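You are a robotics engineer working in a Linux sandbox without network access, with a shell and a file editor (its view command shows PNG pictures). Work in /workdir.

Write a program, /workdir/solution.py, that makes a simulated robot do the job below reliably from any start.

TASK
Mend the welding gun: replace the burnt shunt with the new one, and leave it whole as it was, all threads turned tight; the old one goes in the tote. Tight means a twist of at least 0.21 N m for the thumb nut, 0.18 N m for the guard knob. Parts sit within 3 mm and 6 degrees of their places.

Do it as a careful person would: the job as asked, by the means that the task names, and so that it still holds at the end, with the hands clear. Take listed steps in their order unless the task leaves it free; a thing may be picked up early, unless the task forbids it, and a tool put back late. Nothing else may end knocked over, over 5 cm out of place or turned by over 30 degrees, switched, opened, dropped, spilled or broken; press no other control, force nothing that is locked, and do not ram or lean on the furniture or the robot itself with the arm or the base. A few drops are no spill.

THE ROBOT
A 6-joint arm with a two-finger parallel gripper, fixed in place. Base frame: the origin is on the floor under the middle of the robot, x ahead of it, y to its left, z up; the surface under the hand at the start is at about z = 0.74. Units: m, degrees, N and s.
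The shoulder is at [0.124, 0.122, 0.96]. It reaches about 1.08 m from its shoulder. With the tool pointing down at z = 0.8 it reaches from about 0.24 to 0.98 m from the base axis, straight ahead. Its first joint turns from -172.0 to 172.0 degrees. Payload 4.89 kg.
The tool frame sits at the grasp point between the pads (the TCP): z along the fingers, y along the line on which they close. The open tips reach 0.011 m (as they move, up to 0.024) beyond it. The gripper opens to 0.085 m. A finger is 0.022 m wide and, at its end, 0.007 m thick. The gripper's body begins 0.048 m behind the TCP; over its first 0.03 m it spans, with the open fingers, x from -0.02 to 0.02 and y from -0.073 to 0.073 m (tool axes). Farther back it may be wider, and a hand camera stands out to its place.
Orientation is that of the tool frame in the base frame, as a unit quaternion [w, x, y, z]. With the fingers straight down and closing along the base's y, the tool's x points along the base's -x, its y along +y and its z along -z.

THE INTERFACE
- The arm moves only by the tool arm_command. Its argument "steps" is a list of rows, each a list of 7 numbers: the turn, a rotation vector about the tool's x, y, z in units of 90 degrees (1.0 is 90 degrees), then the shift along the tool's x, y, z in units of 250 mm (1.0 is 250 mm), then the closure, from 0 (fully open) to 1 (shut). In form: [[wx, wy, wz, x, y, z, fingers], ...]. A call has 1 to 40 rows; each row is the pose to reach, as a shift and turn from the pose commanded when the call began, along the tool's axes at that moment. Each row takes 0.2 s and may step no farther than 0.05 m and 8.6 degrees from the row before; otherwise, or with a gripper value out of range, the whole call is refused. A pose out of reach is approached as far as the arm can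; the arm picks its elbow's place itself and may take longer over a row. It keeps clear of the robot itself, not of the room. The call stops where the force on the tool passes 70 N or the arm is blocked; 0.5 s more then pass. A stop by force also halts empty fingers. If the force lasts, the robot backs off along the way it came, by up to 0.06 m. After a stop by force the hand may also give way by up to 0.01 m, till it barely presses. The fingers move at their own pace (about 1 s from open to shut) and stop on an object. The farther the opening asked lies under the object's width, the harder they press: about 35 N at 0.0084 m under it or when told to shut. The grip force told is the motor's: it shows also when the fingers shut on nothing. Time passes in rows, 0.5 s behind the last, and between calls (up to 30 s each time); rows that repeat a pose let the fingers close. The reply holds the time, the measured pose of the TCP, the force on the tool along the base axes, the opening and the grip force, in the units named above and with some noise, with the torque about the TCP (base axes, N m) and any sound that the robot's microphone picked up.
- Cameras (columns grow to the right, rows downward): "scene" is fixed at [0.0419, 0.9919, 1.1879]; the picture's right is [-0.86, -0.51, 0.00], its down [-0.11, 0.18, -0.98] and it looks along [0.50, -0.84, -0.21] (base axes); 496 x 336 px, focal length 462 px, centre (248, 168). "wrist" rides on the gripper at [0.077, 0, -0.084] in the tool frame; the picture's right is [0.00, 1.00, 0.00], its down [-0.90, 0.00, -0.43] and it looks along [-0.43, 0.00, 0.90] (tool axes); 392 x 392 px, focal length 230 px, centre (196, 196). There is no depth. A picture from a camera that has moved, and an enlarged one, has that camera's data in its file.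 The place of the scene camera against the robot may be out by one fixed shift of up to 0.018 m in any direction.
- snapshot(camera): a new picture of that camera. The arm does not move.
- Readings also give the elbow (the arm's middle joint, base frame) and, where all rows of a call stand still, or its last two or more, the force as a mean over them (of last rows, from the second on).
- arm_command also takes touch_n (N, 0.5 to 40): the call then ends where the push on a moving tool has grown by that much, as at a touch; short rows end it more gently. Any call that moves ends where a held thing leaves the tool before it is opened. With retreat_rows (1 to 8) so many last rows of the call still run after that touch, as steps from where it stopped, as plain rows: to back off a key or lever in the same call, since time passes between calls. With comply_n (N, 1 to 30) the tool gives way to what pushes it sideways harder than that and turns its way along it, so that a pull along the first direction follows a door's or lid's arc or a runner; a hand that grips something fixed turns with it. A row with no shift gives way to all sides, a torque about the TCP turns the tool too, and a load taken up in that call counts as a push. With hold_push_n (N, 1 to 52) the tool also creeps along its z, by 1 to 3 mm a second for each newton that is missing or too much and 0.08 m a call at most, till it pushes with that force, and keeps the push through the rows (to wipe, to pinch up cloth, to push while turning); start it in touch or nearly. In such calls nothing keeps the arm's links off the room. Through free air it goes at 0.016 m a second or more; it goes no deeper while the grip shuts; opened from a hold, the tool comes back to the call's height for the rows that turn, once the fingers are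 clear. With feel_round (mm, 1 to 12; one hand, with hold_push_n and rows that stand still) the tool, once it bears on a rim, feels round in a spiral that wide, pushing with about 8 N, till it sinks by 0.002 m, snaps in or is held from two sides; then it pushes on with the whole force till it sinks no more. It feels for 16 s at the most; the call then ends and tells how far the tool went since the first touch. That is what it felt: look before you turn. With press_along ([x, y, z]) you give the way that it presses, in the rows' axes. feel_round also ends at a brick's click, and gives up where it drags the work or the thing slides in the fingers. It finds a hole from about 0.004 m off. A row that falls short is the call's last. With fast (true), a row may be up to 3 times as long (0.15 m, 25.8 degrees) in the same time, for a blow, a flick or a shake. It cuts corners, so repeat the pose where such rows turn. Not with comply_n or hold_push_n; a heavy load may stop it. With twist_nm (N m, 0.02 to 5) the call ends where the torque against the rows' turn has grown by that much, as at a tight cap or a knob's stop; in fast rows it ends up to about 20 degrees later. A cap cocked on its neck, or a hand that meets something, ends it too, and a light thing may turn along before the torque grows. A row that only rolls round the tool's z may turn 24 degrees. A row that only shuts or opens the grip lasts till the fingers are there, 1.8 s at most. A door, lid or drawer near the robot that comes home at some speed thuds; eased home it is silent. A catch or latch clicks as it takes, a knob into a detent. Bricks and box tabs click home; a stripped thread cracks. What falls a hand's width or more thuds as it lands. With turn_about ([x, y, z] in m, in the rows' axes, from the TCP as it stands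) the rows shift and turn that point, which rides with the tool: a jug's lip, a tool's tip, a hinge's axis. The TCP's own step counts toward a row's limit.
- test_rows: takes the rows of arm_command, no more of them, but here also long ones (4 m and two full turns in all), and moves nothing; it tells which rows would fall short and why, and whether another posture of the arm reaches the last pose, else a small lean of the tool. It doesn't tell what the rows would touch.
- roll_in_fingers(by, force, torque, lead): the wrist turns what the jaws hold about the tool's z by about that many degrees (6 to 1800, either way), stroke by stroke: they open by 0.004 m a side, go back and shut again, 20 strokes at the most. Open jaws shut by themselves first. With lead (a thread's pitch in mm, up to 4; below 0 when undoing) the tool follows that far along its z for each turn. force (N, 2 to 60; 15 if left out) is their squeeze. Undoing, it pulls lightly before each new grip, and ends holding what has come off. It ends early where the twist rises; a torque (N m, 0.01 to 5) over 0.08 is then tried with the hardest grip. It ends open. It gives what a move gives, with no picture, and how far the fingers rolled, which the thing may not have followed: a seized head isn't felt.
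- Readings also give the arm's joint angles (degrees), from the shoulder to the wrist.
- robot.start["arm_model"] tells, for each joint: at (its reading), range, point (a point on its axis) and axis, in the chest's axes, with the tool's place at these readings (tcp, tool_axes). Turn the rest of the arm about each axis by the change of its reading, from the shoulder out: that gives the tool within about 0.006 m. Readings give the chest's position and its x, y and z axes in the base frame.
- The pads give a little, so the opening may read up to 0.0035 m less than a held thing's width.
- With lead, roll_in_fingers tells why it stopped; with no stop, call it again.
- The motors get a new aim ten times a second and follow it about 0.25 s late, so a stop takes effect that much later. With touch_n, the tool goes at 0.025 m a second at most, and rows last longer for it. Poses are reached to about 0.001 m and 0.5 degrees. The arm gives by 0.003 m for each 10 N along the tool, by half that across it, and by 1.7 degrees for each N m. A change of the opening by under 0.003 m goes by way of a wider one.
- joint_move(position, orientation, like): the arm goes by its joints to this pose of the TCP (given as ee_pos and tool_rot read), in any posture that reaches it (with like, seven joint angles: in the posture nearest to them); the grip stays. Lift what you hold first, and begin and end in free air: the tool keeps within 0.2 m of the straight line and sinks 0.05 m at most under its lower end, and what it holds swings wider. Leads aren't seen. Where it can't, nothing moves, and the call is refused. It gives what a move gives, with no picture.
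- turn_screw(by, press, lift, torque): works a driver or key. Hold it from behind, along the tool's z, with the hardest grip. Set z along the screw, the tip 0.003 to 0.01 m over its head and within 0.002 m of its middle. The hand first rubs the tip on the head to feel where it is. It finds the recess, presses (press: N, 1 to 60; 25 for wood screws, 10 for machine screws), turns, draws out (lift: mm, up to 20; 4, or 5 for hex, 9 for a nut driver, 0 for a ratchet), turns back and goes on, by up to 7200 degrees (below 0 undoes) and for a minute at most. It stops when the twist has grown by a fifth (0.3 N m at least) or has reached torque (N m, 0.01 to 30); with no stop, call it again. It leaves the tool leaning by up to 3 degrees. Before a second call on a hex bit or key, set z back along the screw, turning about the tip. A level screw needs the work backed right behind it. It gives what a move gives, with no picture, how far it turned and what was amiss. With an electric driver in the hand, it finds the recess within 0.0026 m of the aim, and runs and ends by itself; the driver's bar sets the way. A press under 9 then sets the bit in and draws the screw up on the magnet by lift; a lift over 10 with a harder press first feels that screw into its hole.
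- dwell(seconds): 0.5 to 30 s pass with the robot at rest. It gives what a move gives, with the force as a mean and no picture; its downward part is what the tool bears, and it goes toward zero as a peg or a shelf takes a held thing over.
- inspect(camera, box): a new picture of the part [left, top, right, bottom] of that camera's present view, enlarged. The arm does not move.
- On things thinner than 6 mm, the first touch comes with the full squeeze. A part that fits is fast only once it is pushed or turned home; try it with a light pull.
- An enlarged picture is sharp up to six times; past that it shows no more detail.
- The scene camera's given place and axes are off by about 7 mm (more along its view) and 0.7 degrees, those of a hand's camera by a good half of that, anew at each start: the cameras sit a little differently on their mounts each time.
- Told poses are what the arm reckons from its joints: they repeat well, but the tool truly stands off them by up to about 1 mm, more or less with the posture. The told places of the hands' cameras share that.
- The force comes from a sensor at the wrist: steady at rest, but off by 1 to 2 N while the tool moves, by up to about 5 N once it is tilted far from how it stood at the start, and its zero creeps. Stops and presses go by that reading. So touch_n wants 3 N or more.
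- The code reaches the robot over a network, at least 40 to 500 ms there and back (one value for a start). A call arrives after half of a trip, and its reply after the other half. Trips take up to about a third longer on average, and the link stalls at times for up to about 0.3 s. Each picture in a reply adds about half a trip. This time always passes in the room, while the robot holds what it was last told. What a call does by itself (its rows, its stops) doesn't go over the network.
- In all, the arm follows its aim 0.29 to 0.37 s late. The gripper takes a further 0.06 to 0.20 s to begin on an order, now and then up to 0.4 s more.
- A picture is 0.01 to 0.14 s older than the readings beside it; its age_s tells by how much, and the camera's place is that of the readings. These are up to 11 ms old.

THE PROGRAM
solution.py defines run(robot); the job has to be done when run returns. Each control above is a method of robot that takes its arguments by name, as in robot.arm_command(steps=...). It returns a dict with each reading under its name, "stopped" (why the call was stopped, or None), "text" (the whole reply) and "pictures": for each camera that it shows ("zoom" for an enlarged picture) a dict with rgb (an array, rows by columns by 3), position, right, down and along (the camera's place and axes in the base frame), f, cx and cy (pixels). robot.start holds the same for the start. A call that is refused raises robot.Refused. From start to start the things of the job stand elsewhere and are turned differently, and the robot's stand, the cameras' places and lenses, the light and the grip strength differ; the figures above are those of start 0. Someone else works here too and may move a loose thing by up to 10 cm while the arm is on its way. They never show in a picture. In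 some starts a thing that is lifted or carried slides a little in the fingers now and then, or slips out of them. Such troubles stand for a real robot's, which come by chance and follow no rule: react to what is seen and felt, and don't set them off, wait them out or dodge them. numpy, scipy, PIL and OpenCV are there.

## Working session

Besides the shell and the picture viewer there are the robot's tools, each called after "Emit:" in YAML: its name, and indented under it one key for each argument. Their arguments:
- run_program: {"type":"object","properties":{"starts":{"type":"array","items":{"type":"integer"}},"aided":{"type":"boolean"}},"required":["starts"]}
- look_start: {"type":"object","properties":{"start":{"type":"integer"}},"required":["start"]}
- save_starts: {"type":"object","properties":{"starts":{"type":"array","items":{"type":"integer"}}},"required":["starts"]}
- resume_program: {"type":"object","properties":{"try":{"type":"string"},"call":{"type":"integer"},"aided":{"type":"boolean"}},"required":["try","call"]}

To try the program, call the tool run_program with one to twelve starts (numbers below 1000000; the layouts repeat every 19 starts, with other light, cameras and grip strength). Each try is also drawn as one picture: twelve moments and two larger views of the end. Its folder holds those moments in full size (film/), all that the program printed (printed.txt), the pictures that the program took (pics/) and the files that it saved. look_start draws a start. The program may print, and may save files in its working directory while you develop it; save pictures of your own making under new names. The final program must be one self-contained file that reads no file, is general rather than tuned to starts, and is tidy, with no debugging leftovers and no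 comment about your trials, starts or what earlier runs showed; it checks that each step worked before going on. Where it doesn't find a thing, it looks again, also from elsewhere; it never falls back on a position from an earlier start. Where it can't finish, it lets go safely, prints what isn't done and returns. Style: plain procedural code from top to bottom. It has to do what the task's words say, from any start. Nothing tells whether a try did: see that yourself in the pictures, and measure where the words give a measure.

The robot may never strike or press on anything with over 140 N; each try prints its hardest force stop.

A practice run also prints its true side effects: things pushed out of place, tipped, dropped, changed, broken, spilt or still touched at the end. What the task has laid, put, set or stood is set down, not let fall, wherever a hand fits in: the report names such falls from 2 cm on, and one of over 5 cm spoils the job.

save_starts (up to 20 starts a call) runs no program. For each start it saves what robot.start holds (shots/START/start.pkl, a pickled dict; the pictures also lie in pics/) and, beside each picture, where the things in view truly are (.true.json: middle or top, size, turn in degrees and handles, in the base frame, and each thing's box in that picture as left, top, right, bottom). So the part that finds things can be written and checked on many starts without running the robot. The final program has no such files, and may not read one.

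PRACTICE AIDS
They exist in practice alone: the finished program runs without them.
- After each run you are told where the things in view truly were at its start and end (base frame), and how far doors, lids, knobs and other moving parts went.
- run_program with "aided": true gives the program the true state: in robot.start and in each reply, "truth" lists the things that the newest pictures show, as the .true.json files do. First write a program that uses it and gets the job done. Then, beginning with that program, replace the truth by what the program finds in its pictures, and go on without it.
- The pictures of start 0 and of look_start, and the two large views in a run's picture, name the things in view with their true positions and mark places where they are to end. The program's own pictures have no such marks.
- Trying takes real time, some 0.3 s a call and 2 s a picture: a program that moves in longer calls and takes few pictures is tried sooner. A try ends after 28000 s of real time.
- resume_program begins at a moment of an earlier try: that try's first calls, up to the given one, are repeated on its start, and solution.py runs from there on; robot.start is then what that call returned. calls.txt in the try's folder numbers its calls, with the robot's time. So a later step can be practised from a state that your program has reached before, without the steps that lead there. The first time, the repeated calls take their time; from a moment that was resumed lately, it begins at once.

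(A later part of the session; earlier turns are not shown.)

Emit:
resume_program:
  try: "016_start0"
  call: 211
  aided: true

```text
start 0: the program ran to its end; ended at 1343 s after 318 calls; force stops 0; side effects: none; picture: runs/028_start0/film.png
truly, at the start (base frame, m): new shunt middle [0.738, 0.238, 0.761], turned 24.0 degrees; pressure washer middle [0.545, 0.0, 0.821], turned -90.0 degrees; shunt guard middle [0.61, 0.0, 0.844], turned -90.0 degrees; guard knob middle [0.61, -0.052, 0.872], turned -90.0 degrees; burnt shunt middle [0.61, 0.0, 0.831], turned -90.0 degrees; tote top [0.665, -0.395, 0.744], turned -85.0 degrees
truly, at the end (base frame, m): new shunt middle [0.61, 0.0, 0.831], turned -90.0 degrees; shunt guard middle [0.61, 0.0, 0.844], turned -90.0 degrees; guard knob middle [0.61, -0.052, 0.872], turned -27.0 degrees; burnt shunt middle [0.664, -0.392, 0.765], turned 6.0 degrees; tote top [0.665, -0.395, 0.744], turned -85.0 degrees
, 1.1] Tz0.0 o0.0321 
   #299 t1258 arm_14 {'twist_nm': 0.3} p[0.6098, -0.0522, 0.8914] h10.4 tl0.2 j7 150.2 F[-2.4, -1.3, 4.0] Tz0.03 o0.0321 
   #300 t1260 arm_1  p[0.6098, -0.0522, 0.8914] h10.3 tl0.2 j7 150.3 F[0.03, 0.33, 0.81] Tz0.0 o0.0501 
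   #301 t1264 arm_14  p[0.6107, -0.0517, 0.8906] h-61.5 tl0.3 j7 -137.9 F[-0.3, 0.3, 0.7] Tz0.01 o0.0501 
   #302 t1266 arm_1  p[0.6101, -0.0522, 0.8907] h-61.6 tl0.0 j7 -137.9 F[-1.65, -0.23, 1.3] Tz0.0 o0.0321 
   #303 t1269 arm_14 {'twist_nm': 0.3} p[0.6098, -0.0523, 0.8898] h10.6 tl0.0 j7 150.0 F[-3.1, -1.1, 0.9] Tz0.03 o0.0321 
   #304 t1270 arm_1  p[0.6107, -0.0517, 0.8898] h10.6 tl0.0 j7 150.1 F[-0.54, 0.25, 0.51] Tz0.0 o0.0501 
   #305 t1273 arm_8  p[0.6104, -0.0517, 0.8889] h154.7 tl0.3 j7 5.8 F[-0.3, 0.6, 0.8] Tz0.01 o0.0501 
   #306 t1313 roll0 {'by': 720, 'force': 20, 'torque': 0.38, 'lead': 1.0} p[0.6101, -0.052, 0.8886] h115.6 tl0.3 j7 45.0 F[0.23, 0.79, 0.5] Tz0.0 o0.048 fingers rolled: 453.0 | strokes: 5 | stopped: the twist at the wrist rose to the torque asked for
   #307 t1315 arm_1  p[0.6101, -0.052, 0.8886] h115.6 tl0.3 j7 45.0 F[0.3, 0.86, 0.59] Tz0.0 o0.0501 
   #308 t1316 arm_3  p[0.61, -0.0522, 0.89] h151.3 tl0.4 j7 9.3 F[0.0, 0.8, 0.5] Tz0.0 o0.0501 
   #309 t1318 arm_3  p[0.6107, -0.051, 0.8894] h151.6 tl0.4 j7 9.1 F[-0.05, 1.19, 0.66] Tz0.0 o0.0501 
   #310 t1331 roll0 {'by': 720, 'force': 20, 'torque': 0.38, 'lead': 1.0} p[0.6101, -0.0522, 0.8894] h151.8 tl0.4 j7 8.8 F[0.17, 0.63, 0.52] Tz0.0 o0.0492 fingers rolled: 0.0 | strokes: 2 | stopped: the twist at the wrist rose to the torque asked for
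   #311 t1332 arm_1  p[0.6101, -0.0522, 0.8894] h151.8 tl0.4 j7 8.8 F[0.33, 0.59, 0.34] Tz0.01 o0.0504 
   #312 t1334 arm_3  p[0.61, -0.052, 0.9167] h151.8 tl0.4 j7 8.8 F[-0.16, 0.58, 0.54] Tz-0.03 o0.0504 
   #313 t1336 arm_6  p[0.6108, -0.0515, 0.9165] h179.7 tl0.0 j7 -19.0 F[0.11, 0.43, 0.42] Tz0.0 o0.0504 
   #314 t1337 arm_3  p[0.6109, -0.0515, 0.9165] h-179.9 tl0.0 j7 -19.5 F[0.0, 0.69, 0.43] Tz0.0 o0.0504 
   @29 knob OK r0.006 free=True score0.83 sup0.94 vis1.00 merit1.77 next1.31 at[0.6113, -0.0512, 0.8603] h180.0 tl0.3 err([1.3, 0.8, -0.7], -63.0, 0)
Done: fit the knob.
   #316 t1339 arm_6  p[0.6098, -0.0517, 1.0394] h-179.9 tl0.0 j7 -19.5 F[-0.4, 0.65, 0.74] Tz-0.02 o0.0504 
   #317 t1341 arm_4  p[0.5611, 0.0003, 1.0402] h-179.9 tl0.0 j7 -15.6 F[-0.27, 1.15, 0.34] Tz0.0 o0.0504 
   #318 t1342 arm_3  p[0.5602, 0.0005, 1.0402] h-179.9 tl0.0 j7 -15.6 F[0.02, 0.79, 0.35] Tz0.01 o0.0504
```

```bash
cd /workdir; d=$(ls -d runs/* | tail -1); echo $d; grep -v "^   #" $d/printed.txt | cut -c1-200 | head -90
```

```text
runs/028_start0
   @0 rear washer OK r0.012 free=False score0.86 sup0.96 vis1.00 merit1.83 next1.04 at[0.6755, 0.0009, 0.8161] h180.0 tl0.0 err([0.5, 0.9, 0.1], -0.0, 0)
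Done: take off.
   @1 burnt shunt OK r0.012 free=False score0.63 sup0.81 vis0.91 merit1.51 next0.00 at[0.6109, -0.0001, 0.8101] h180.0 tl0.0 err([0.9, -0.1, 0.1], -0.0, 0)
   @2 tote OK r0.120 free=False score0.48 sup0.96 vis0.50 merit1.93 next0.00 at[0.6638, -0.3925, 0.7401] h-84.5 tl0.0 err([-1.2, 2.5, 0.1], 0.5, None)
   @3 burnt shunt OK r0.030 free=False score0.94 sup0.83 vis1.00 merit1.78 next0.94 at[0.6639, -0.3916, 0.7441] h95.7 tl0.0 err([-0.1, 0.4, 0.1], -0.3, 0)
Done: lay the burnt shunt in the tote.
   @4 new shunt OK r0.100 free=False score0.91 sup0.91 vis1.00 merit1.82 next0.00 at[0.7388, 0.2393, 0.7401] h-66.0 tl0.0 err([0.8, 1.3, 0.1], -0.0, 0)
   @5 new shunt OK r0.012 free=True score0.77 sup0.88 vis0.93 merit1.71 next1.29 at[0.6109, 0.0022, 0.8524] h0.4 tl2.3 err([0.9, 0.2, 0.4], 0.4, 1)
   HOLD new shunt [ 0.7  0.9 -0.4] [-1.1  1.8 -0.5]
   @6 new shunt OK r0.006 free=True score0.70 sup0.83 vis0.91 merit1.60 next0.00 at[0.6098, 0.0003, 0.8104] h0.6 tl1.6 err([-0.2, 0.3, 0.4], 0.6, 0)
Done: fit the new shunt.
   @7 rear washer OK r0.012 free=False score0.88 sup0.96 vis1.00 merit1.85 next0.73 at[0.5196, -0.2986, 0.7401] h179.7 tl0.0 err([0.6, 0.4, 0.1], 16.7, 0)
   @8 rear washer OK r0.012 free=True score0.79 sup1.00 vis0.79 merit2.00 next0.00 at[0.6769, 0.0011, 0.8509] h179.9 tl0.5 err([0.9, 1.1, -0.1], 16.9, 0)
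   HOLD rear washer [-1.1  0.7  0.8] [ 0.3 -0.4 -0. ]
   @9 rear washer OK r0.006 free=True score0.82 sup0.97 vis1.00 merit1.79 next1.36 at[0.6752, 0.0012, 0.8156] h180.0 tl0.2 err([1.2, 1.2, -0.4], 17.0, 0)
Done: fit the rear washer.
   @10 front washer OK r0.012 free=False score0.83 sup0.91 vis1.00 merit1.74 next0.74 at[0.4201, -0.2389, 0.7401] h180.0 tl0.0 err([0.1, 1.1, 0.1], -4.0, 0)
Trying again: the hand met something (by touch).
   @11 front washer NONE no candidates
   @12 front washer OK r0.252 free=False score0.88 sup0.96 vis1.00 merit1.84 next1.08 at[0.4685, -0.0801, 0.7401] h-180.0 tl0.0 err([0.5, 0.9, 0.1], 21.0, 0)
   @13 front washer OK r0.012 free=False score0.90 sup1.00 vis1.00 merit1.90 next0.73 at[0.4689, -0.0798, 0.7401] h-180.0 tl0.0 err([0.9, 1.2, 0.1], 21.0, 0)
   @14 front washer OK r0.012 free=True score0.78 sup0.99 vis0.78 merit1.99 next0.00 at[0.5454, 0.0008, 0.8522] h179.9 tl0.7 err([1.4, 0.8, -0.8], 19.9, 0)
   HOLD front washer [-0.5  0.8  0.2] [-0.5 -0.3  0. ]
   @15 front washer OK r0.006 free=True score0.86 sup0.92 vis1.00 merit1.78 next1.36 at[0.5455, 0.0005, 0.8157] h180.0 tl0.2 err([0.5, 0.5, -0.3], 20.0, 0)
Done: fit the front washer.
   @16 rear nut OK r0.012 free=False score0.97 sup0.98 vis1.00 merit1.96 next0.00 at[0.4212, 0.1218, 0.7401] h180.0 tl0.0 err([0.2, 0.8, 0.1], 77.0, 0)
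   @17 rear nut OK r0.012 free=True score0.79 sup1.00 vis0.76 merit2.00 next0.00 at[0.6754, 0.0015, 0.8525] h179.8 tl1.3 err([0.4, 0.5, 0.5], -88.2, 1)
   HOLD rear nut [-0.2  0.6  0. ] [0.6 0.9 0.1]
   @18 rear nut OK r0.006 free=True score0.91 sup1.00 vis1.00 merit1.91 next0.00 at[0.6762, 0.0005, 0.8245] h180.0 tl0.3 err([1.2, 0.5, -1.5], -50.0, 0)
Done: fit the rear nut.
   @19 front nut NONE no candidates
   @20 front nut OK r0.252 free=False score0.97 sup1.00 vis1.00 merit1.97 next1.04 at[0.3864, -0.1573, 0.7401] h180.0 tl0.0 err([0.4, 0.7, 0.1], 74.0, 0)
   @21 front nut OK r0.012 free=False score0.98 sup0.99 vis1.00 merit1.97 next0.00 at[0.3865, -0.1576, 0.7401] h180.0 tl0.0 err([0.5, 0.4, 0.1], 74.0, 0)
   @22 front nut OK r0.012 free=True score0.79 sup1.00 vis0.75 merit2.00 next0.00 at[0.545, 0.0014, 0.8524] h179.9 tl0.9 err([1.0, 0.4, -0.6], 89.9, 0)
   HOLD front nut [0.5 0.8 0.1] [-0.1  0.8 -0. ]
   @23 front nut OK r0.006 free=True score0.91 sup0.99 vis1.00 merit1.90 next1.03 at[0.5461, 0.0004, 0.8247] h180.0 tl0.4 err([1.1, 0.4, -1.3], -51.0, 0)
Done: fit the front nut.
   @24 guard OK r0.100 free=False score0.87 sup0.93 vis0.90 merit1.90 next1.02 at[0.5203, 0.3215, 0.7401] h179.8 tl0.0 err([0.3, 0.5, 0.1], -0.2, 0)
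   @25 guard OK r0.012 free=True score0.56 sup1.00 vis0.65 merit1.85 next1.17 at[0.6106, 0.0007, 0.8555] h-179.3 tl0.2 err([0.6, 0.7, 0.5], -0.3, 0)
   HOLD guard [0.1 0.5 0.5] [ 0.   0.1 -0.6]
   @26 guard OK r0.006 free=True score0.85 sup1.00 vis0.90 merit1.94 next0.00 at[0.6106, 0.0007, 0.8277] h179.7 tl0.1 err([0.6, 0.7, -0.3], -0.3, 0)
Done: fit the guard.
   @27 knob OK r0.012 free=False score0.82 sup0.96 vis1.00 merit1.78 next0.76 at[0.422, 0.0017, 0.7401] h180.0 tl0.0 err([0.0, 0.7, 0.1], 69.0, 0)
   @28 knob OK r0.012 free=True score0.86 sup0.92 vis1.00 merit1.78 next1.35 at[0.6103, -0.0506, 0.8857] h180.0 tl0.7 err([0.3, 0.4, -0.3], 68.0, 1)
   HOLD knob [-0.   0.6  0.4] [0.5 0.3 0. ]
   @29 knob OK r0.006 free=True score0.83 sup0.94 vis1.00 merit1.77 next1.31 at[0.6113, -0.0512, 0.8603] h180.0 tl0.3 err([1.3, 0.8, -0.7], -63.0, 0)
Done: fit the knob.
```

View /workdir/runs/028_start0/film.png

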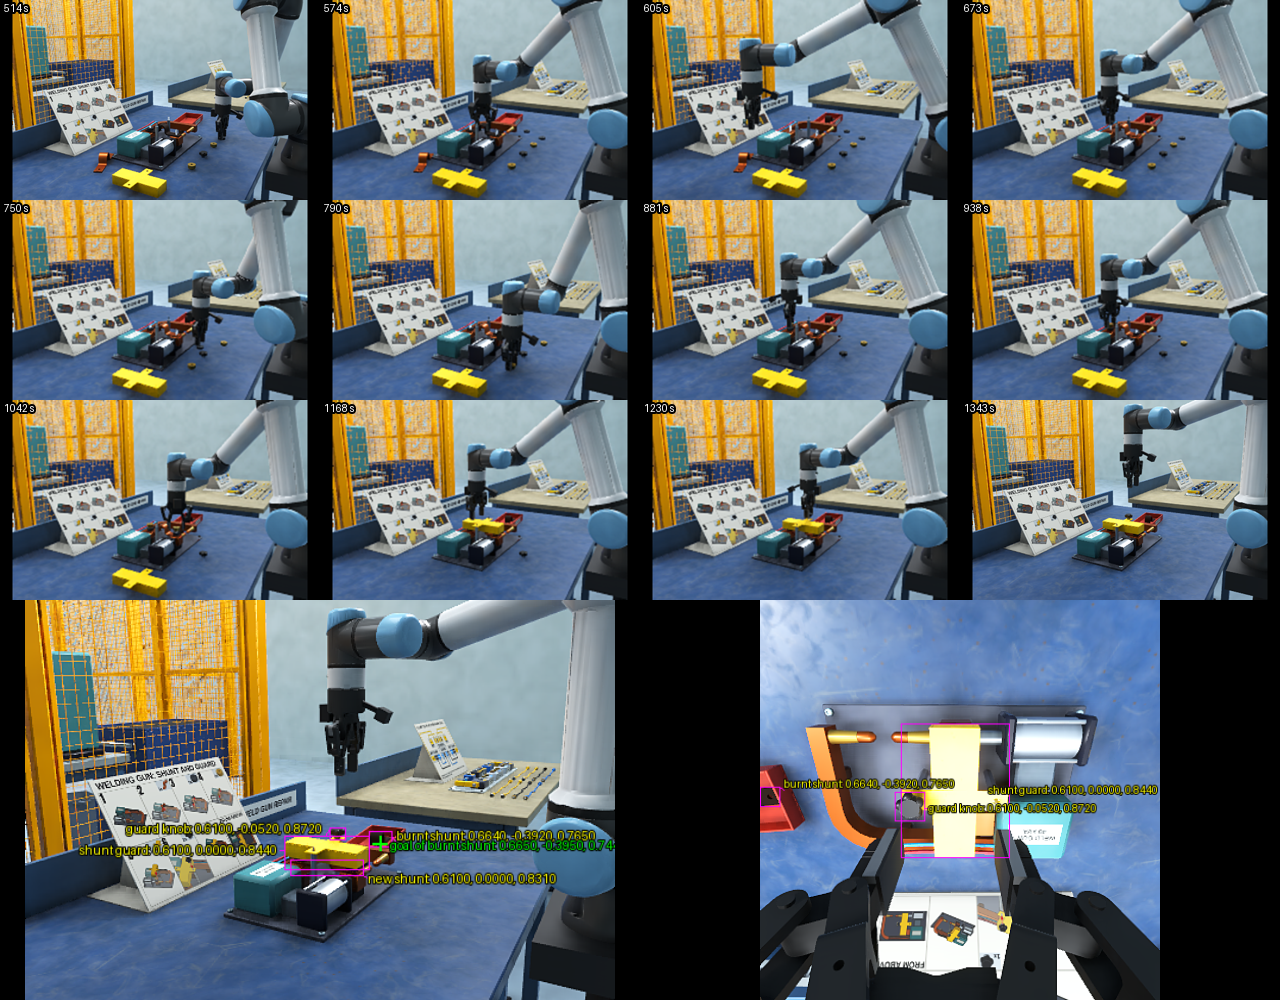

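```bash
cd /workdir; awk '/Done: fit the rear washer/{f=1} f' runs/028_start0/printed.txt | head -100 | cut -c1-250
```

```text
Done: fit the rear washer.
   #75 t685 arm_4  p[0.6748, 0.0008, 0.9146] h179.9 tl0.2 j7 -12.4 F[-0.39, -0.55, 0.61] Tz-0.01 o0.048 
   #76 t688 arm_11  p[0.4216, -0.2409, 0.914] h179.9 tl0.2 j7 -51.6 F[-0.46, -0.88, 0.36] Tz0.0 o0.048 
   #77 t694 arm_29 {'touch_n': 8} p[0.4205, -0.2395, 0.7827] h-179.5 tl0.2 j7 -52.1 F[0.04, -0.69, 0.56] Tz0.03 o0.048 
   @10 front washer OK r0.012 free=False score0.83 sup0.91 vis1.00 merit1.74 next0.74 at[0.4201, -0.2389, 0.7401] h180.0 tl0.0 err([0.1, 1.1, 0.1], -4.0, 0)
   #79 t696 arm_3  p[0.4202, -0.2389, 0.7819] h179.9 tl0.4 j7 -51.3 F[0.01, -0.49, 0.8] Tz0.0 o0.048 
   #80 t699 arm_11 {'touch_n': 4} p[0.4198, -0.2395, 0.7654] h179.9 tl0.2 j7 -51.6 F[0.35, -0.47, 0.59] Tz0.02 o0.048 
   #81 t701 arm_1  p[0.4198, -0.2395, 0.7655] h179.9 tl0.2 j7 -51.6 F[0.32, -0.35, 0.72] Tz0.02 o0.0309 
   #82 t703 arm_1  p[0.4199, -0.2395, 0.7655] h179.9 tl0.2 j7 -51.6 F[0.26, -0.41, 0.69] Tz0.02 o0.048 
   #83 t704 arm_2  p[0.4199, -0.2395, 0.7655] h-164.8 tl0.2 j7 -67.0 F[0.0, -0.2, 0.7] Tz0.01 o0.048 
   #84 t706 arm_1  p[0.4199, -0.2394, 0.7655] h-164.8 tl0.2 j7 -66.9 F[0.02, -0.33, 0.65] Tz0.0 o0.0303 
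   #85 t708 arm_6  p[0.4193, -0.2382, 0.9155] h-164.8 tl0.2 j7 -66.9 F[-0.37, 0.18, 0.3] Tz-0.01 o0.0303 
   #86 t711 arm_9  p[0.5453, 0.0001, 0.9151] h180.0 tl0.2 j7 -15.9 F[0.96, 0.69, 0.65] Tz-0.01 o0.0237 heard: thud | stopped in row 9: the held thing left the tool; the commanded pose is now the measured one
   #87 t713 arm_4  p[0.5453, 0.0001, 0.9151] h180.0 tl0.2 j7 -15.9 F[0.5, -0.83, 0.64] Tz0.0 o0.0237 
Trying again: the hand met something (by touch).
   #88 t716 arm_9  p[0.4201, -0.2391, 0.9155] h180.0 tl0.2 j7 -51.5 F[-0.23, -0.86, 0.62] Tz-0.01 o0.0237 
   #89 t722 arm_29 {'touch_n': 8} p[0.4203, -0.2392, 0.784] h180.0 tl0.2 j7 -51.5 F[0.13, -0.54, 0.79] Tz0.03 o0.0237 
   #90 t726 arm_16 {'touch_n': 4} p[0.4201, -0.2389, 0.7641] h-180.0 tl0.3 j7 -51.6 F[0.3, -0.3, 1.4] Tz0.0 o0.0237 stopped in row 13: TOUCH
   #91 t727 arm_4  p[0.4201, -0.239, 0.7641] h-180.0 tl0.3 j7 -51.6 F[0.29, -0.45, 1.36] Tz0.01 o0.0237 
   #92 t728 arm_1  p[0.4201, -0.239, 0.7641] h-180.0 tl0.3 j7 -51.6 F[0.18, -0.53, 1.06] Tz0.0 o0.0483 
   #93 t730 arm_6  p[0.4198, -0.2388, 0.9143] h-180.0 tl0.3 j7 -51.6 F[-0.15, -0.07, 0.96] Tz-0.02 o0.0483 
   #94 t737 arm_29 {'touch_n': 8} p[0.4201, -0.2389, 0.7818] h180.0 tl0.4 j7 -51.8 F[0.39, -0.4, 0.81] Tz0.02 o0.0483 
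   @11 front washer NONE no candidates
   #96 t739 arm_7  p[0.4202, -0.2395, 0.9506] h-180.0 tl0.2 j7 -51.6 F[0.1, -0.25, 0.7] Tz-0.02 o0.0483 
   @12 front washer OK r0.252 free=False score0.88 sup0.96 vis1.00 merit1.84 next1.08 at[0.4685, -0.0801, 0.7401] h-180.0 tl0.0 err([0.5, 0.9, 0.1], 21.0, 0)
   #98 t742 arm_7  p[0.4689, -0.0804, 0.9508] h-180.0 tl0.2 j7 -29.8 F[0.12, -0.2, 0.57] Tz-0.01 o0.0483 
   #99 t750 arm_36 {'touch_n': 8} p[0.4695, -0.0807, 0.7823] h-180.0 tl0.2 j7 -29.9 F[0.33, -0.39, 0.6] Tz0.0 o0.0483 
   @13 front washer OK r0.012 free=False score0.90 sup1.00 vis1.00 merit1.90 next0.73 at[0.4689, -0.0798, 0.7401] h-180.0 tl0.0 err([0.9, 1.2, 0.1], 21.0, 0)
   #101 t752 arm_3  p[0.4687, -0.0795, 0.7826] h-180.0 tl0.2 j7 -29.8 F[0.15, -0.33, 0.6] Tz-0.01 o0.0483 
   #102 t755 arm_11 {'touch_n': 4} p[0.4684, -0.0797, 0.7646] h-180.0 tl0.5 j7 -29.6 F[0.04, -0.61, 0.9] Tz0.02 o0.0483 
   #103 t756 arm_1  p[0.4684, -0.0797, 0.7648] h-180.0 tl0.4 j7 -29.6 F[-0.09, -0.54, 1.2] Tz0.02 o0.03 
   #104 t758 arm_6  p[0.4683, -0.0805, 0.9149] h-180.0 tl0.4 j7 -29.8 F[-0.33, -0.18, 0.19] Tz-0.01 o0.0297 
   #105 t760 arm_5  p[0.5457, 0.0006, 0.915] h179.9 tl0.3 j7 -16.0 F[0.66, 0.09, -0.12] Tz-0.01 o0.0297 
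   #106 t763 arm_10 {'touch_n': 8} p[0.5445, -0.0002, 0.8774] h179.9 tl0.3 j7 -16.1 F[0.04, -0.51, 0.24] Tz0.01 o0.0297 
   @14 front washer OK r0.012 free=True score0.78 sup0.99 vis0.78 merit1.99 next0.00 at[0.5454, 0.0008, 0.8522] h179.9 tl0.7 err([1.4, 0.8, -0.8], 19.9, 0)
   HOLD front washer [-0.5  0.8  0.2] [-0.5 -0.3  0. ]
   #108 t764 arm_3  p[0.5447, -0.0001, 0.868] h179.9 tl0.7 j7 -15.6 F[-0.07, -0.25, 0.26] Tz0.01 o0.0297 
   #109 t768 arm_18 {'touch_n': 4} p[0.5452, 0.0, 0.8408] h179.9 tl0.7 j7 -15.6 F[0.1, -0.8, 1.2] Tz-0.01 o0.0297 stopped in row 16: TOUCH
   #110 t770 arm_4  p[0.5452, 0.0, 0.8408] h179.9 tl0.7 j7 -15.6 F[0.1, -0.84, 0.94] Tz0.0 o0.0297 
   #111 t772 arm_1  p[0.5453, 0.0, 0.8408] h179.9 tl0.7 j7 -15.6 F[0.11, -0.87, 0.8] Tz0.0 o0.048 
   #112 t773 arm_3  p[0.5453, -0.0002, 0.858] h179.9 tl0.7 j7 -15.6 F[0.03, -0.7, 0.31] Tz-0.02 o0.048 
   #113 t774 arm_3  p[0.5444, 0.001, 0.8578] h179.9 tl0.3 j7 -15.9 F[0.4, -0.53, 0.57] Tz-0.02 o0.048 
   @15 front washer OK r0.006 free=True score0.86 sup0.92 vis1.00 merit1.78 next1.36 at[0.5455, 0.0005, 0.8157] h180.0 tl0.2 err([0.5, 0.5, -0.3], 20.0, 0)
Done: fit the front washer.
   #115 t776 arm_4  p[0.5447, 0.0003, 0.9147] h179.9 tl0.3 j7 -16.0 F[-0.09, -0.43, 0.64] Tz-0.02 o0.048 
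   #116 t778 arm_7  p[0.421, 0.121, 0.9146] h-179.5 tl0.2 j7 -2.6 F[-0.24, -0.19, 0.58] Tz0.0 o0.048 
   #117 t784 arm_27 {'touch_n': 8} p[0.4212, 0.1206, 0.7908] h179.9 tl0.3 j7 -2.1 F[0.26, -0.34, 1.06] Tz0.0 o0.048 
   @16 rear nut OK r0.012 free=False score0.97 sup0.98 vis1.00 merit1.96 next0.00 at[0.4212, 0.1218, 0.7401] h180.0 tl0.0 err([0.2, 0.8, 0.1], 77.0, 0)
   #119 t786 arm_3  p[0.4206, 0.1217, 0.7907] h179.9 tl0.4 j7 -1.7 F[-0.03, -0.66, 0.83] Tz-0.01 o0.048 
   #120 t790 arm_15 {'touch_n': 4} p[0.4209, 0.1218, 0.7664] h179.9 tl0.3 j7 -2.0 F[0.18, -0.41, 0.65] Tz0.01 o0.048 
   #121 t792 arm_1  p[0.4208, 0.1218, 0.7665] h179.9 tl0.3 j7 -2.0 F[0.02, -0.46, 0.92] Tz0.01 o0.0297 
   #122 t793 arm_1  p[0.4208, 0.1218, 0.7665] h179.9 tl0.3 j7 -2.0 F[0.19, -0.46, 0.82] Tz0.01 o0.0468 
   #123 t794 arm_2  p[0.4208, 0.1218, 0.7665] h-164.8 tl0.3 j7 -17.2 F[0.3, -0.6, 0.9] Tz0.0 o0.0468 
   #124 t796 arm_1  p[0.4208, 0.1219, 0.7665] h-164.9 tl0.3 j7 -17.2 F[0.17, -0.54, 0.83] Tz0.01 o0.0288 
   #125 t798 arm_6  p[0.4211, 0.122, 0.9164] h-164.9 tl0.3 j7 -17.2 F[-0.7, -0.48, 0.18] Tz-0.03 o0.0288 
   #126 t800 arm_10  p[0.6755, -0.0, 0.9159] h179.8 tl0.2 j7 -12.3 F[0.47, -0.27, -0.16] Tz0.0 o0.0288 
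   #127 t803 arm_10 {'touch_n': 8} p[0.6751, 0.001, 0.879] h179.8 tl0.3 j7 -12.3 F[0.08, -0.28, 0.13] Tz0.0 o0.0288 
   @17 rear nut OK r0.012 free=True score0.79 sup1.00 vis0.76 merit2.00 next0.00 at[0.6754, 0.0015, 0.8525] h179.8 tl1.3 err([0.4, 0.5, 0.5], -88.2, 1)
   HOLD rear nut [-0.2  0.6  0. ] [0.6 0.9 0.1]
   #129 t805 arm_3  p[0.6745, 0.0003, 0.8692] h-179.7 tl1.5 j7 -13.4 F[0.2, -0.33, 0.0] Tz0.0 o0.0288 
   #130 t807 arm_9 {'touch_n': 4} p[0.6747, -0.0006, 0.8599] h179.9 tl1.3 j7 -13.0 F[-0.2, 0.0, 0.8] Tz0.04 o0.0288 stopped in row 7: TOUCH
   #131 t808 arm_4  p[0.6747, -0.0006, 0.8599] h179.9 tl1.3 j7 -13.0 F[-0.09, 0.04, 0.72] Tz0.03 o0.0288 
   #132 t813 arm_20 {'hold_push_n': 5} p[0.6748, 0.0003, 0.8555] h-43.1 tl1.3 j7 -149.3 F[-5.6, -3.26, 4.17] Tz-0.1 o0.0291 
   #133 t818 arm_22 {'hold_push_n': 5} p[0.6756, -0.0006, 0.8547] h159.6 tl1.3 j7 7.5 F[4.23, -1.07, 4.56] Tz0.0 o0.0291 
   #134 t823 arm_20 {'hold_push_n': 5} p[0.6743, -0.0001, 0.8542] h17.8 tl1.3 j7 150.1 F[6.02, -6.12, 3.75] Tz0.03 o0.0291 
   #135 t825 arm_11 {'touch_n': 6} p[0.6742, -0.0002, 0.8542] h17.9 tl1.2 j7 149.9 F[1.6, -4.1, 0.8] Tz-0.03 o0.0291 stopped in row 4: TOUCH
   #136 t826 arm_4  p[0.6742, -0.0002, 0.8542] h17.7 tl1.3 j7 150.2 F[5.58, -4.25, 0.01] Tz0.03 o0.0291 
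   #137 t828 arm_3  p[0.6742, -0.0001, 0.8542] h17.7 tl1.1 j7 150.2 F[6.23, -4.41, -0.28] Tz0.03 o0.0291 
   #138 t830 arm_1  p[0.6742, -0.0002, 0.8542] h17.8 tl1.3 j7 150.1 F[0.02, -0.21, 0.36] Tz0.0 o0.0468 
   #139 t834 arm_14  p[0.6729, 0.0017, 0.8598] h-54.4 tl1.1 j7 -137.6 F[0.2, 0.1, 0.3] Tz-0.02 o0.0468 
   #140 t835 arm_3  p[0.6757, 0.0005, 0.8597] h-54.5 tl0.4 j7 -138.1 F[0.08, 0.12, 0.38] Tz-0.01 o0.0468 
   #141 t836 arm_1  p[0.6748, 0.0003, 0.86] h-54.4 tl0.4 j7 -138.1 F[-1.59, -0.89, 0.75] Tz0.01 o0.0291 
   #142 t840 arm_14 {'twist_nm': 0.3} p[0.6748, -0.0003, 0.8589] h17.2 tl0.3 j7 150.1 F[-1.1, -3.7, 0.4] Tz0.03 o0.0291 
   #143 t841 arm_1  p[0.6751, 0.0011, 0.8586] h17.6 tl0.3 j7 149.9 F[-0.45, -0.89, 0.44] Tz0.01 o0.0471 
   #144 t845 arm_14  p[0.6752, 0.0009, 0.8589] h-54.6 tl0.1 j7 -137.8 F[-0.1, -0.6, 0.5] Tz-0.01 o0.0471 
   #145 t846 arm_1  p[0.6748, 0.0006, 0.8595] h-54.6 tl0.3 j7 -137.8 F[-1.63, -1.21, 0.89] Tz0.0 o0.0291 
   #146 t850 arm_14 {'twist_nm': 0.3} p[0.6749, -0.0003, 0.8583] h17.6 tl0.2 j7 149.7 F[-0.6, -3.9, -0.1] Tz0.03 o0.0288 
   #147 t852 arm_1  p[0.6749, -0.0004, 0.8583] h17.4 tl0.3 j7 149.9 F[0.04, -0.2, 0.23] Tz0.0 o0.0468 
   #148 t855 arm_14  p[0.6752, 0.0011, 0.8584] h-54.3 tl0.1 j7 -138.3 F[0.1, -0.2, 0.1] Tz-0.01 o0.0468 
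   #149 t857 arm_1  p[0.6744, 0.0006, 0.8584] h-54.3 tl0.3 j7 -138.3 F[-1.22, -1.15, 0.66] Tz0.01 o0.0288 
   #150 t860 arm_14 {'twist_nm': 0.3} p[0.6741, -0.0006, 0.8575] h17.2 tl0.3 j7 150.2 F[-1.8, -3.0, 0.5] Tz0.02 o0.0288 
   #151 t862 arm_1  p[0.6745, 0.0008, 0.8575] h17.2 tl0.3 j7 150.4 F[-0.44, -1.05, 0.65] Tz-0.01 o0.0468 
   #152 t865 arm_14  p[0.6748, 0.0007, 0.857] h-54.5 tl0.3 j7 -137.9 F[-0.1, -0.1, 0.2] Tz0.0 o0.0468 
   #153 t867 arm_1  p[0.6746, 0.0006, 0.857] h-54.6 tl0.4 j7 -137.8 F[-0.53, -0.4, 0.53] Tz0.0 o0.0288 
   #154 t871 arm_14 {'twist_nm': 0.3} p[0.6744, -0.0005, 0.8558] h17.5 tl0.3 j7 150.0 F[-1.5, -2.7, 0.4] Tz0.01 o0.0288 
   #155 t872 arm_1  p[0.6745, 0.0008, 0.8559] h17.5 tl0.3 j7 150.2 F[-0.54, -0.56, 0.27] Tz0.0 o0.0468 
   #156 t876 arm_14  p[0.6746, 0.0008, 0.8558] h-54.5 tl0.3 j7 -137.9 F[-0.2, -0.2, 0.6] Tz0.0 o0.0468 
   #157 t877 arm_1  p[0.6744, 0.0006, 0.8559] h-54.5 tl0.4 j7 -137.9 F[-0.5, -0.53, 0.69] Tz0.01 o0.0288 
   #158 t881 arm_14 {'twist_nm': 0.3} p[0.6743, -0.0004, 0.8547] h17.6 tl0.3 j7 149.9 F[-1.1, -3.0, 0.3] Tz0.02 o0.0288 
   #159 t882 arm_1  p[0.6752, 0.0012, 0.8545] h17.5 tl0.3 j7 150.1 F[0.0, -0.76, 0.43] Tz-0.01 o0.0468 
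   #160 t886 arm_14  p[0.6751, 0.0014, 0.8546] h-54.4 tl0.4 j7 -137.9 F[-0.2, -0.3, 0.6] Tz-0.01 o0.0468 
   #161 t887 arm_1  p[0.6744, 0.0009, 0.8546] h-54.5 tl0.4 j7 -137.9 F[-1.61, -1.1, 0.67] Tz0.01 o0.0285 
   #162 t891 arm_14 {'twist_nm': 0.3} p[0.6742, -0.0004, 0.8534] h17.4 tl0.1 j7 150.0 F[-1.0, -3.4, 0.9] Tz0.02 o0.0285 
   #163 t892 arm_1  p[0.6746, 0.0007, 0.8535] h17.9 tl0.1 j7 149.6 F[-0.43, -0.7, 0.49] Tz-0.01 o0.0468 
   #164 t895 arm_8  p[0.6747, 0.0006, 0.8536] h161.7 tl0.3 j7 5.8 F[-0.1, 0.1, 0.2] Tz0.0 o0.0468 
   #165 t921 roll0 {'by': 720, 'force': 20, 'torque': 0.42, 'lead': 1.25} p[0.6748, -0.0002, 0.8521] h175.8 tl0.3 j7 -8.4 F[0.06, 0.01, 0.17] Tz-0.01 o0.0435 fingers rolled: 151.0 | strokes: 4 | stopped: the twist at the wrist rose to the torque aske
   #166 t923 arm_1  p[0.6748, -0.0002, 0.8521] h175.8 tl0.3 j7 -8.4 F[0.05, 0.04, 0.24] Tz0.0 o0.0468 
   #167 t924 arm_2  p[0.675, -0.0002, 0.8533] h175.8 tl0.3 j7 -8.4 F[0.2, 0.0, 0.2] Tz-0.02 o0.0468 
   #168 t925 arm_3  p[0.6752, 0.001, 0.8531] h175.8 tl0.3 j7 -8.3 F[-0.08, -0.11, 0.3] Tz-0.01 o0.0468 
   #169 t938 roll0 {'by': 720, 'force': 20, 'torque': 0.42, 'lead': 1.25} p[0.675, -0.0003, 0.8523] h174.7 tl0.1 j7 -7.3 F[-0.18, 0.06, 0.04] Tz-0.01 o0.0435 fingers rolled: 0.0 | strokes: 2 | stopped: the twist at the wrist rose to the torque asked 
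```

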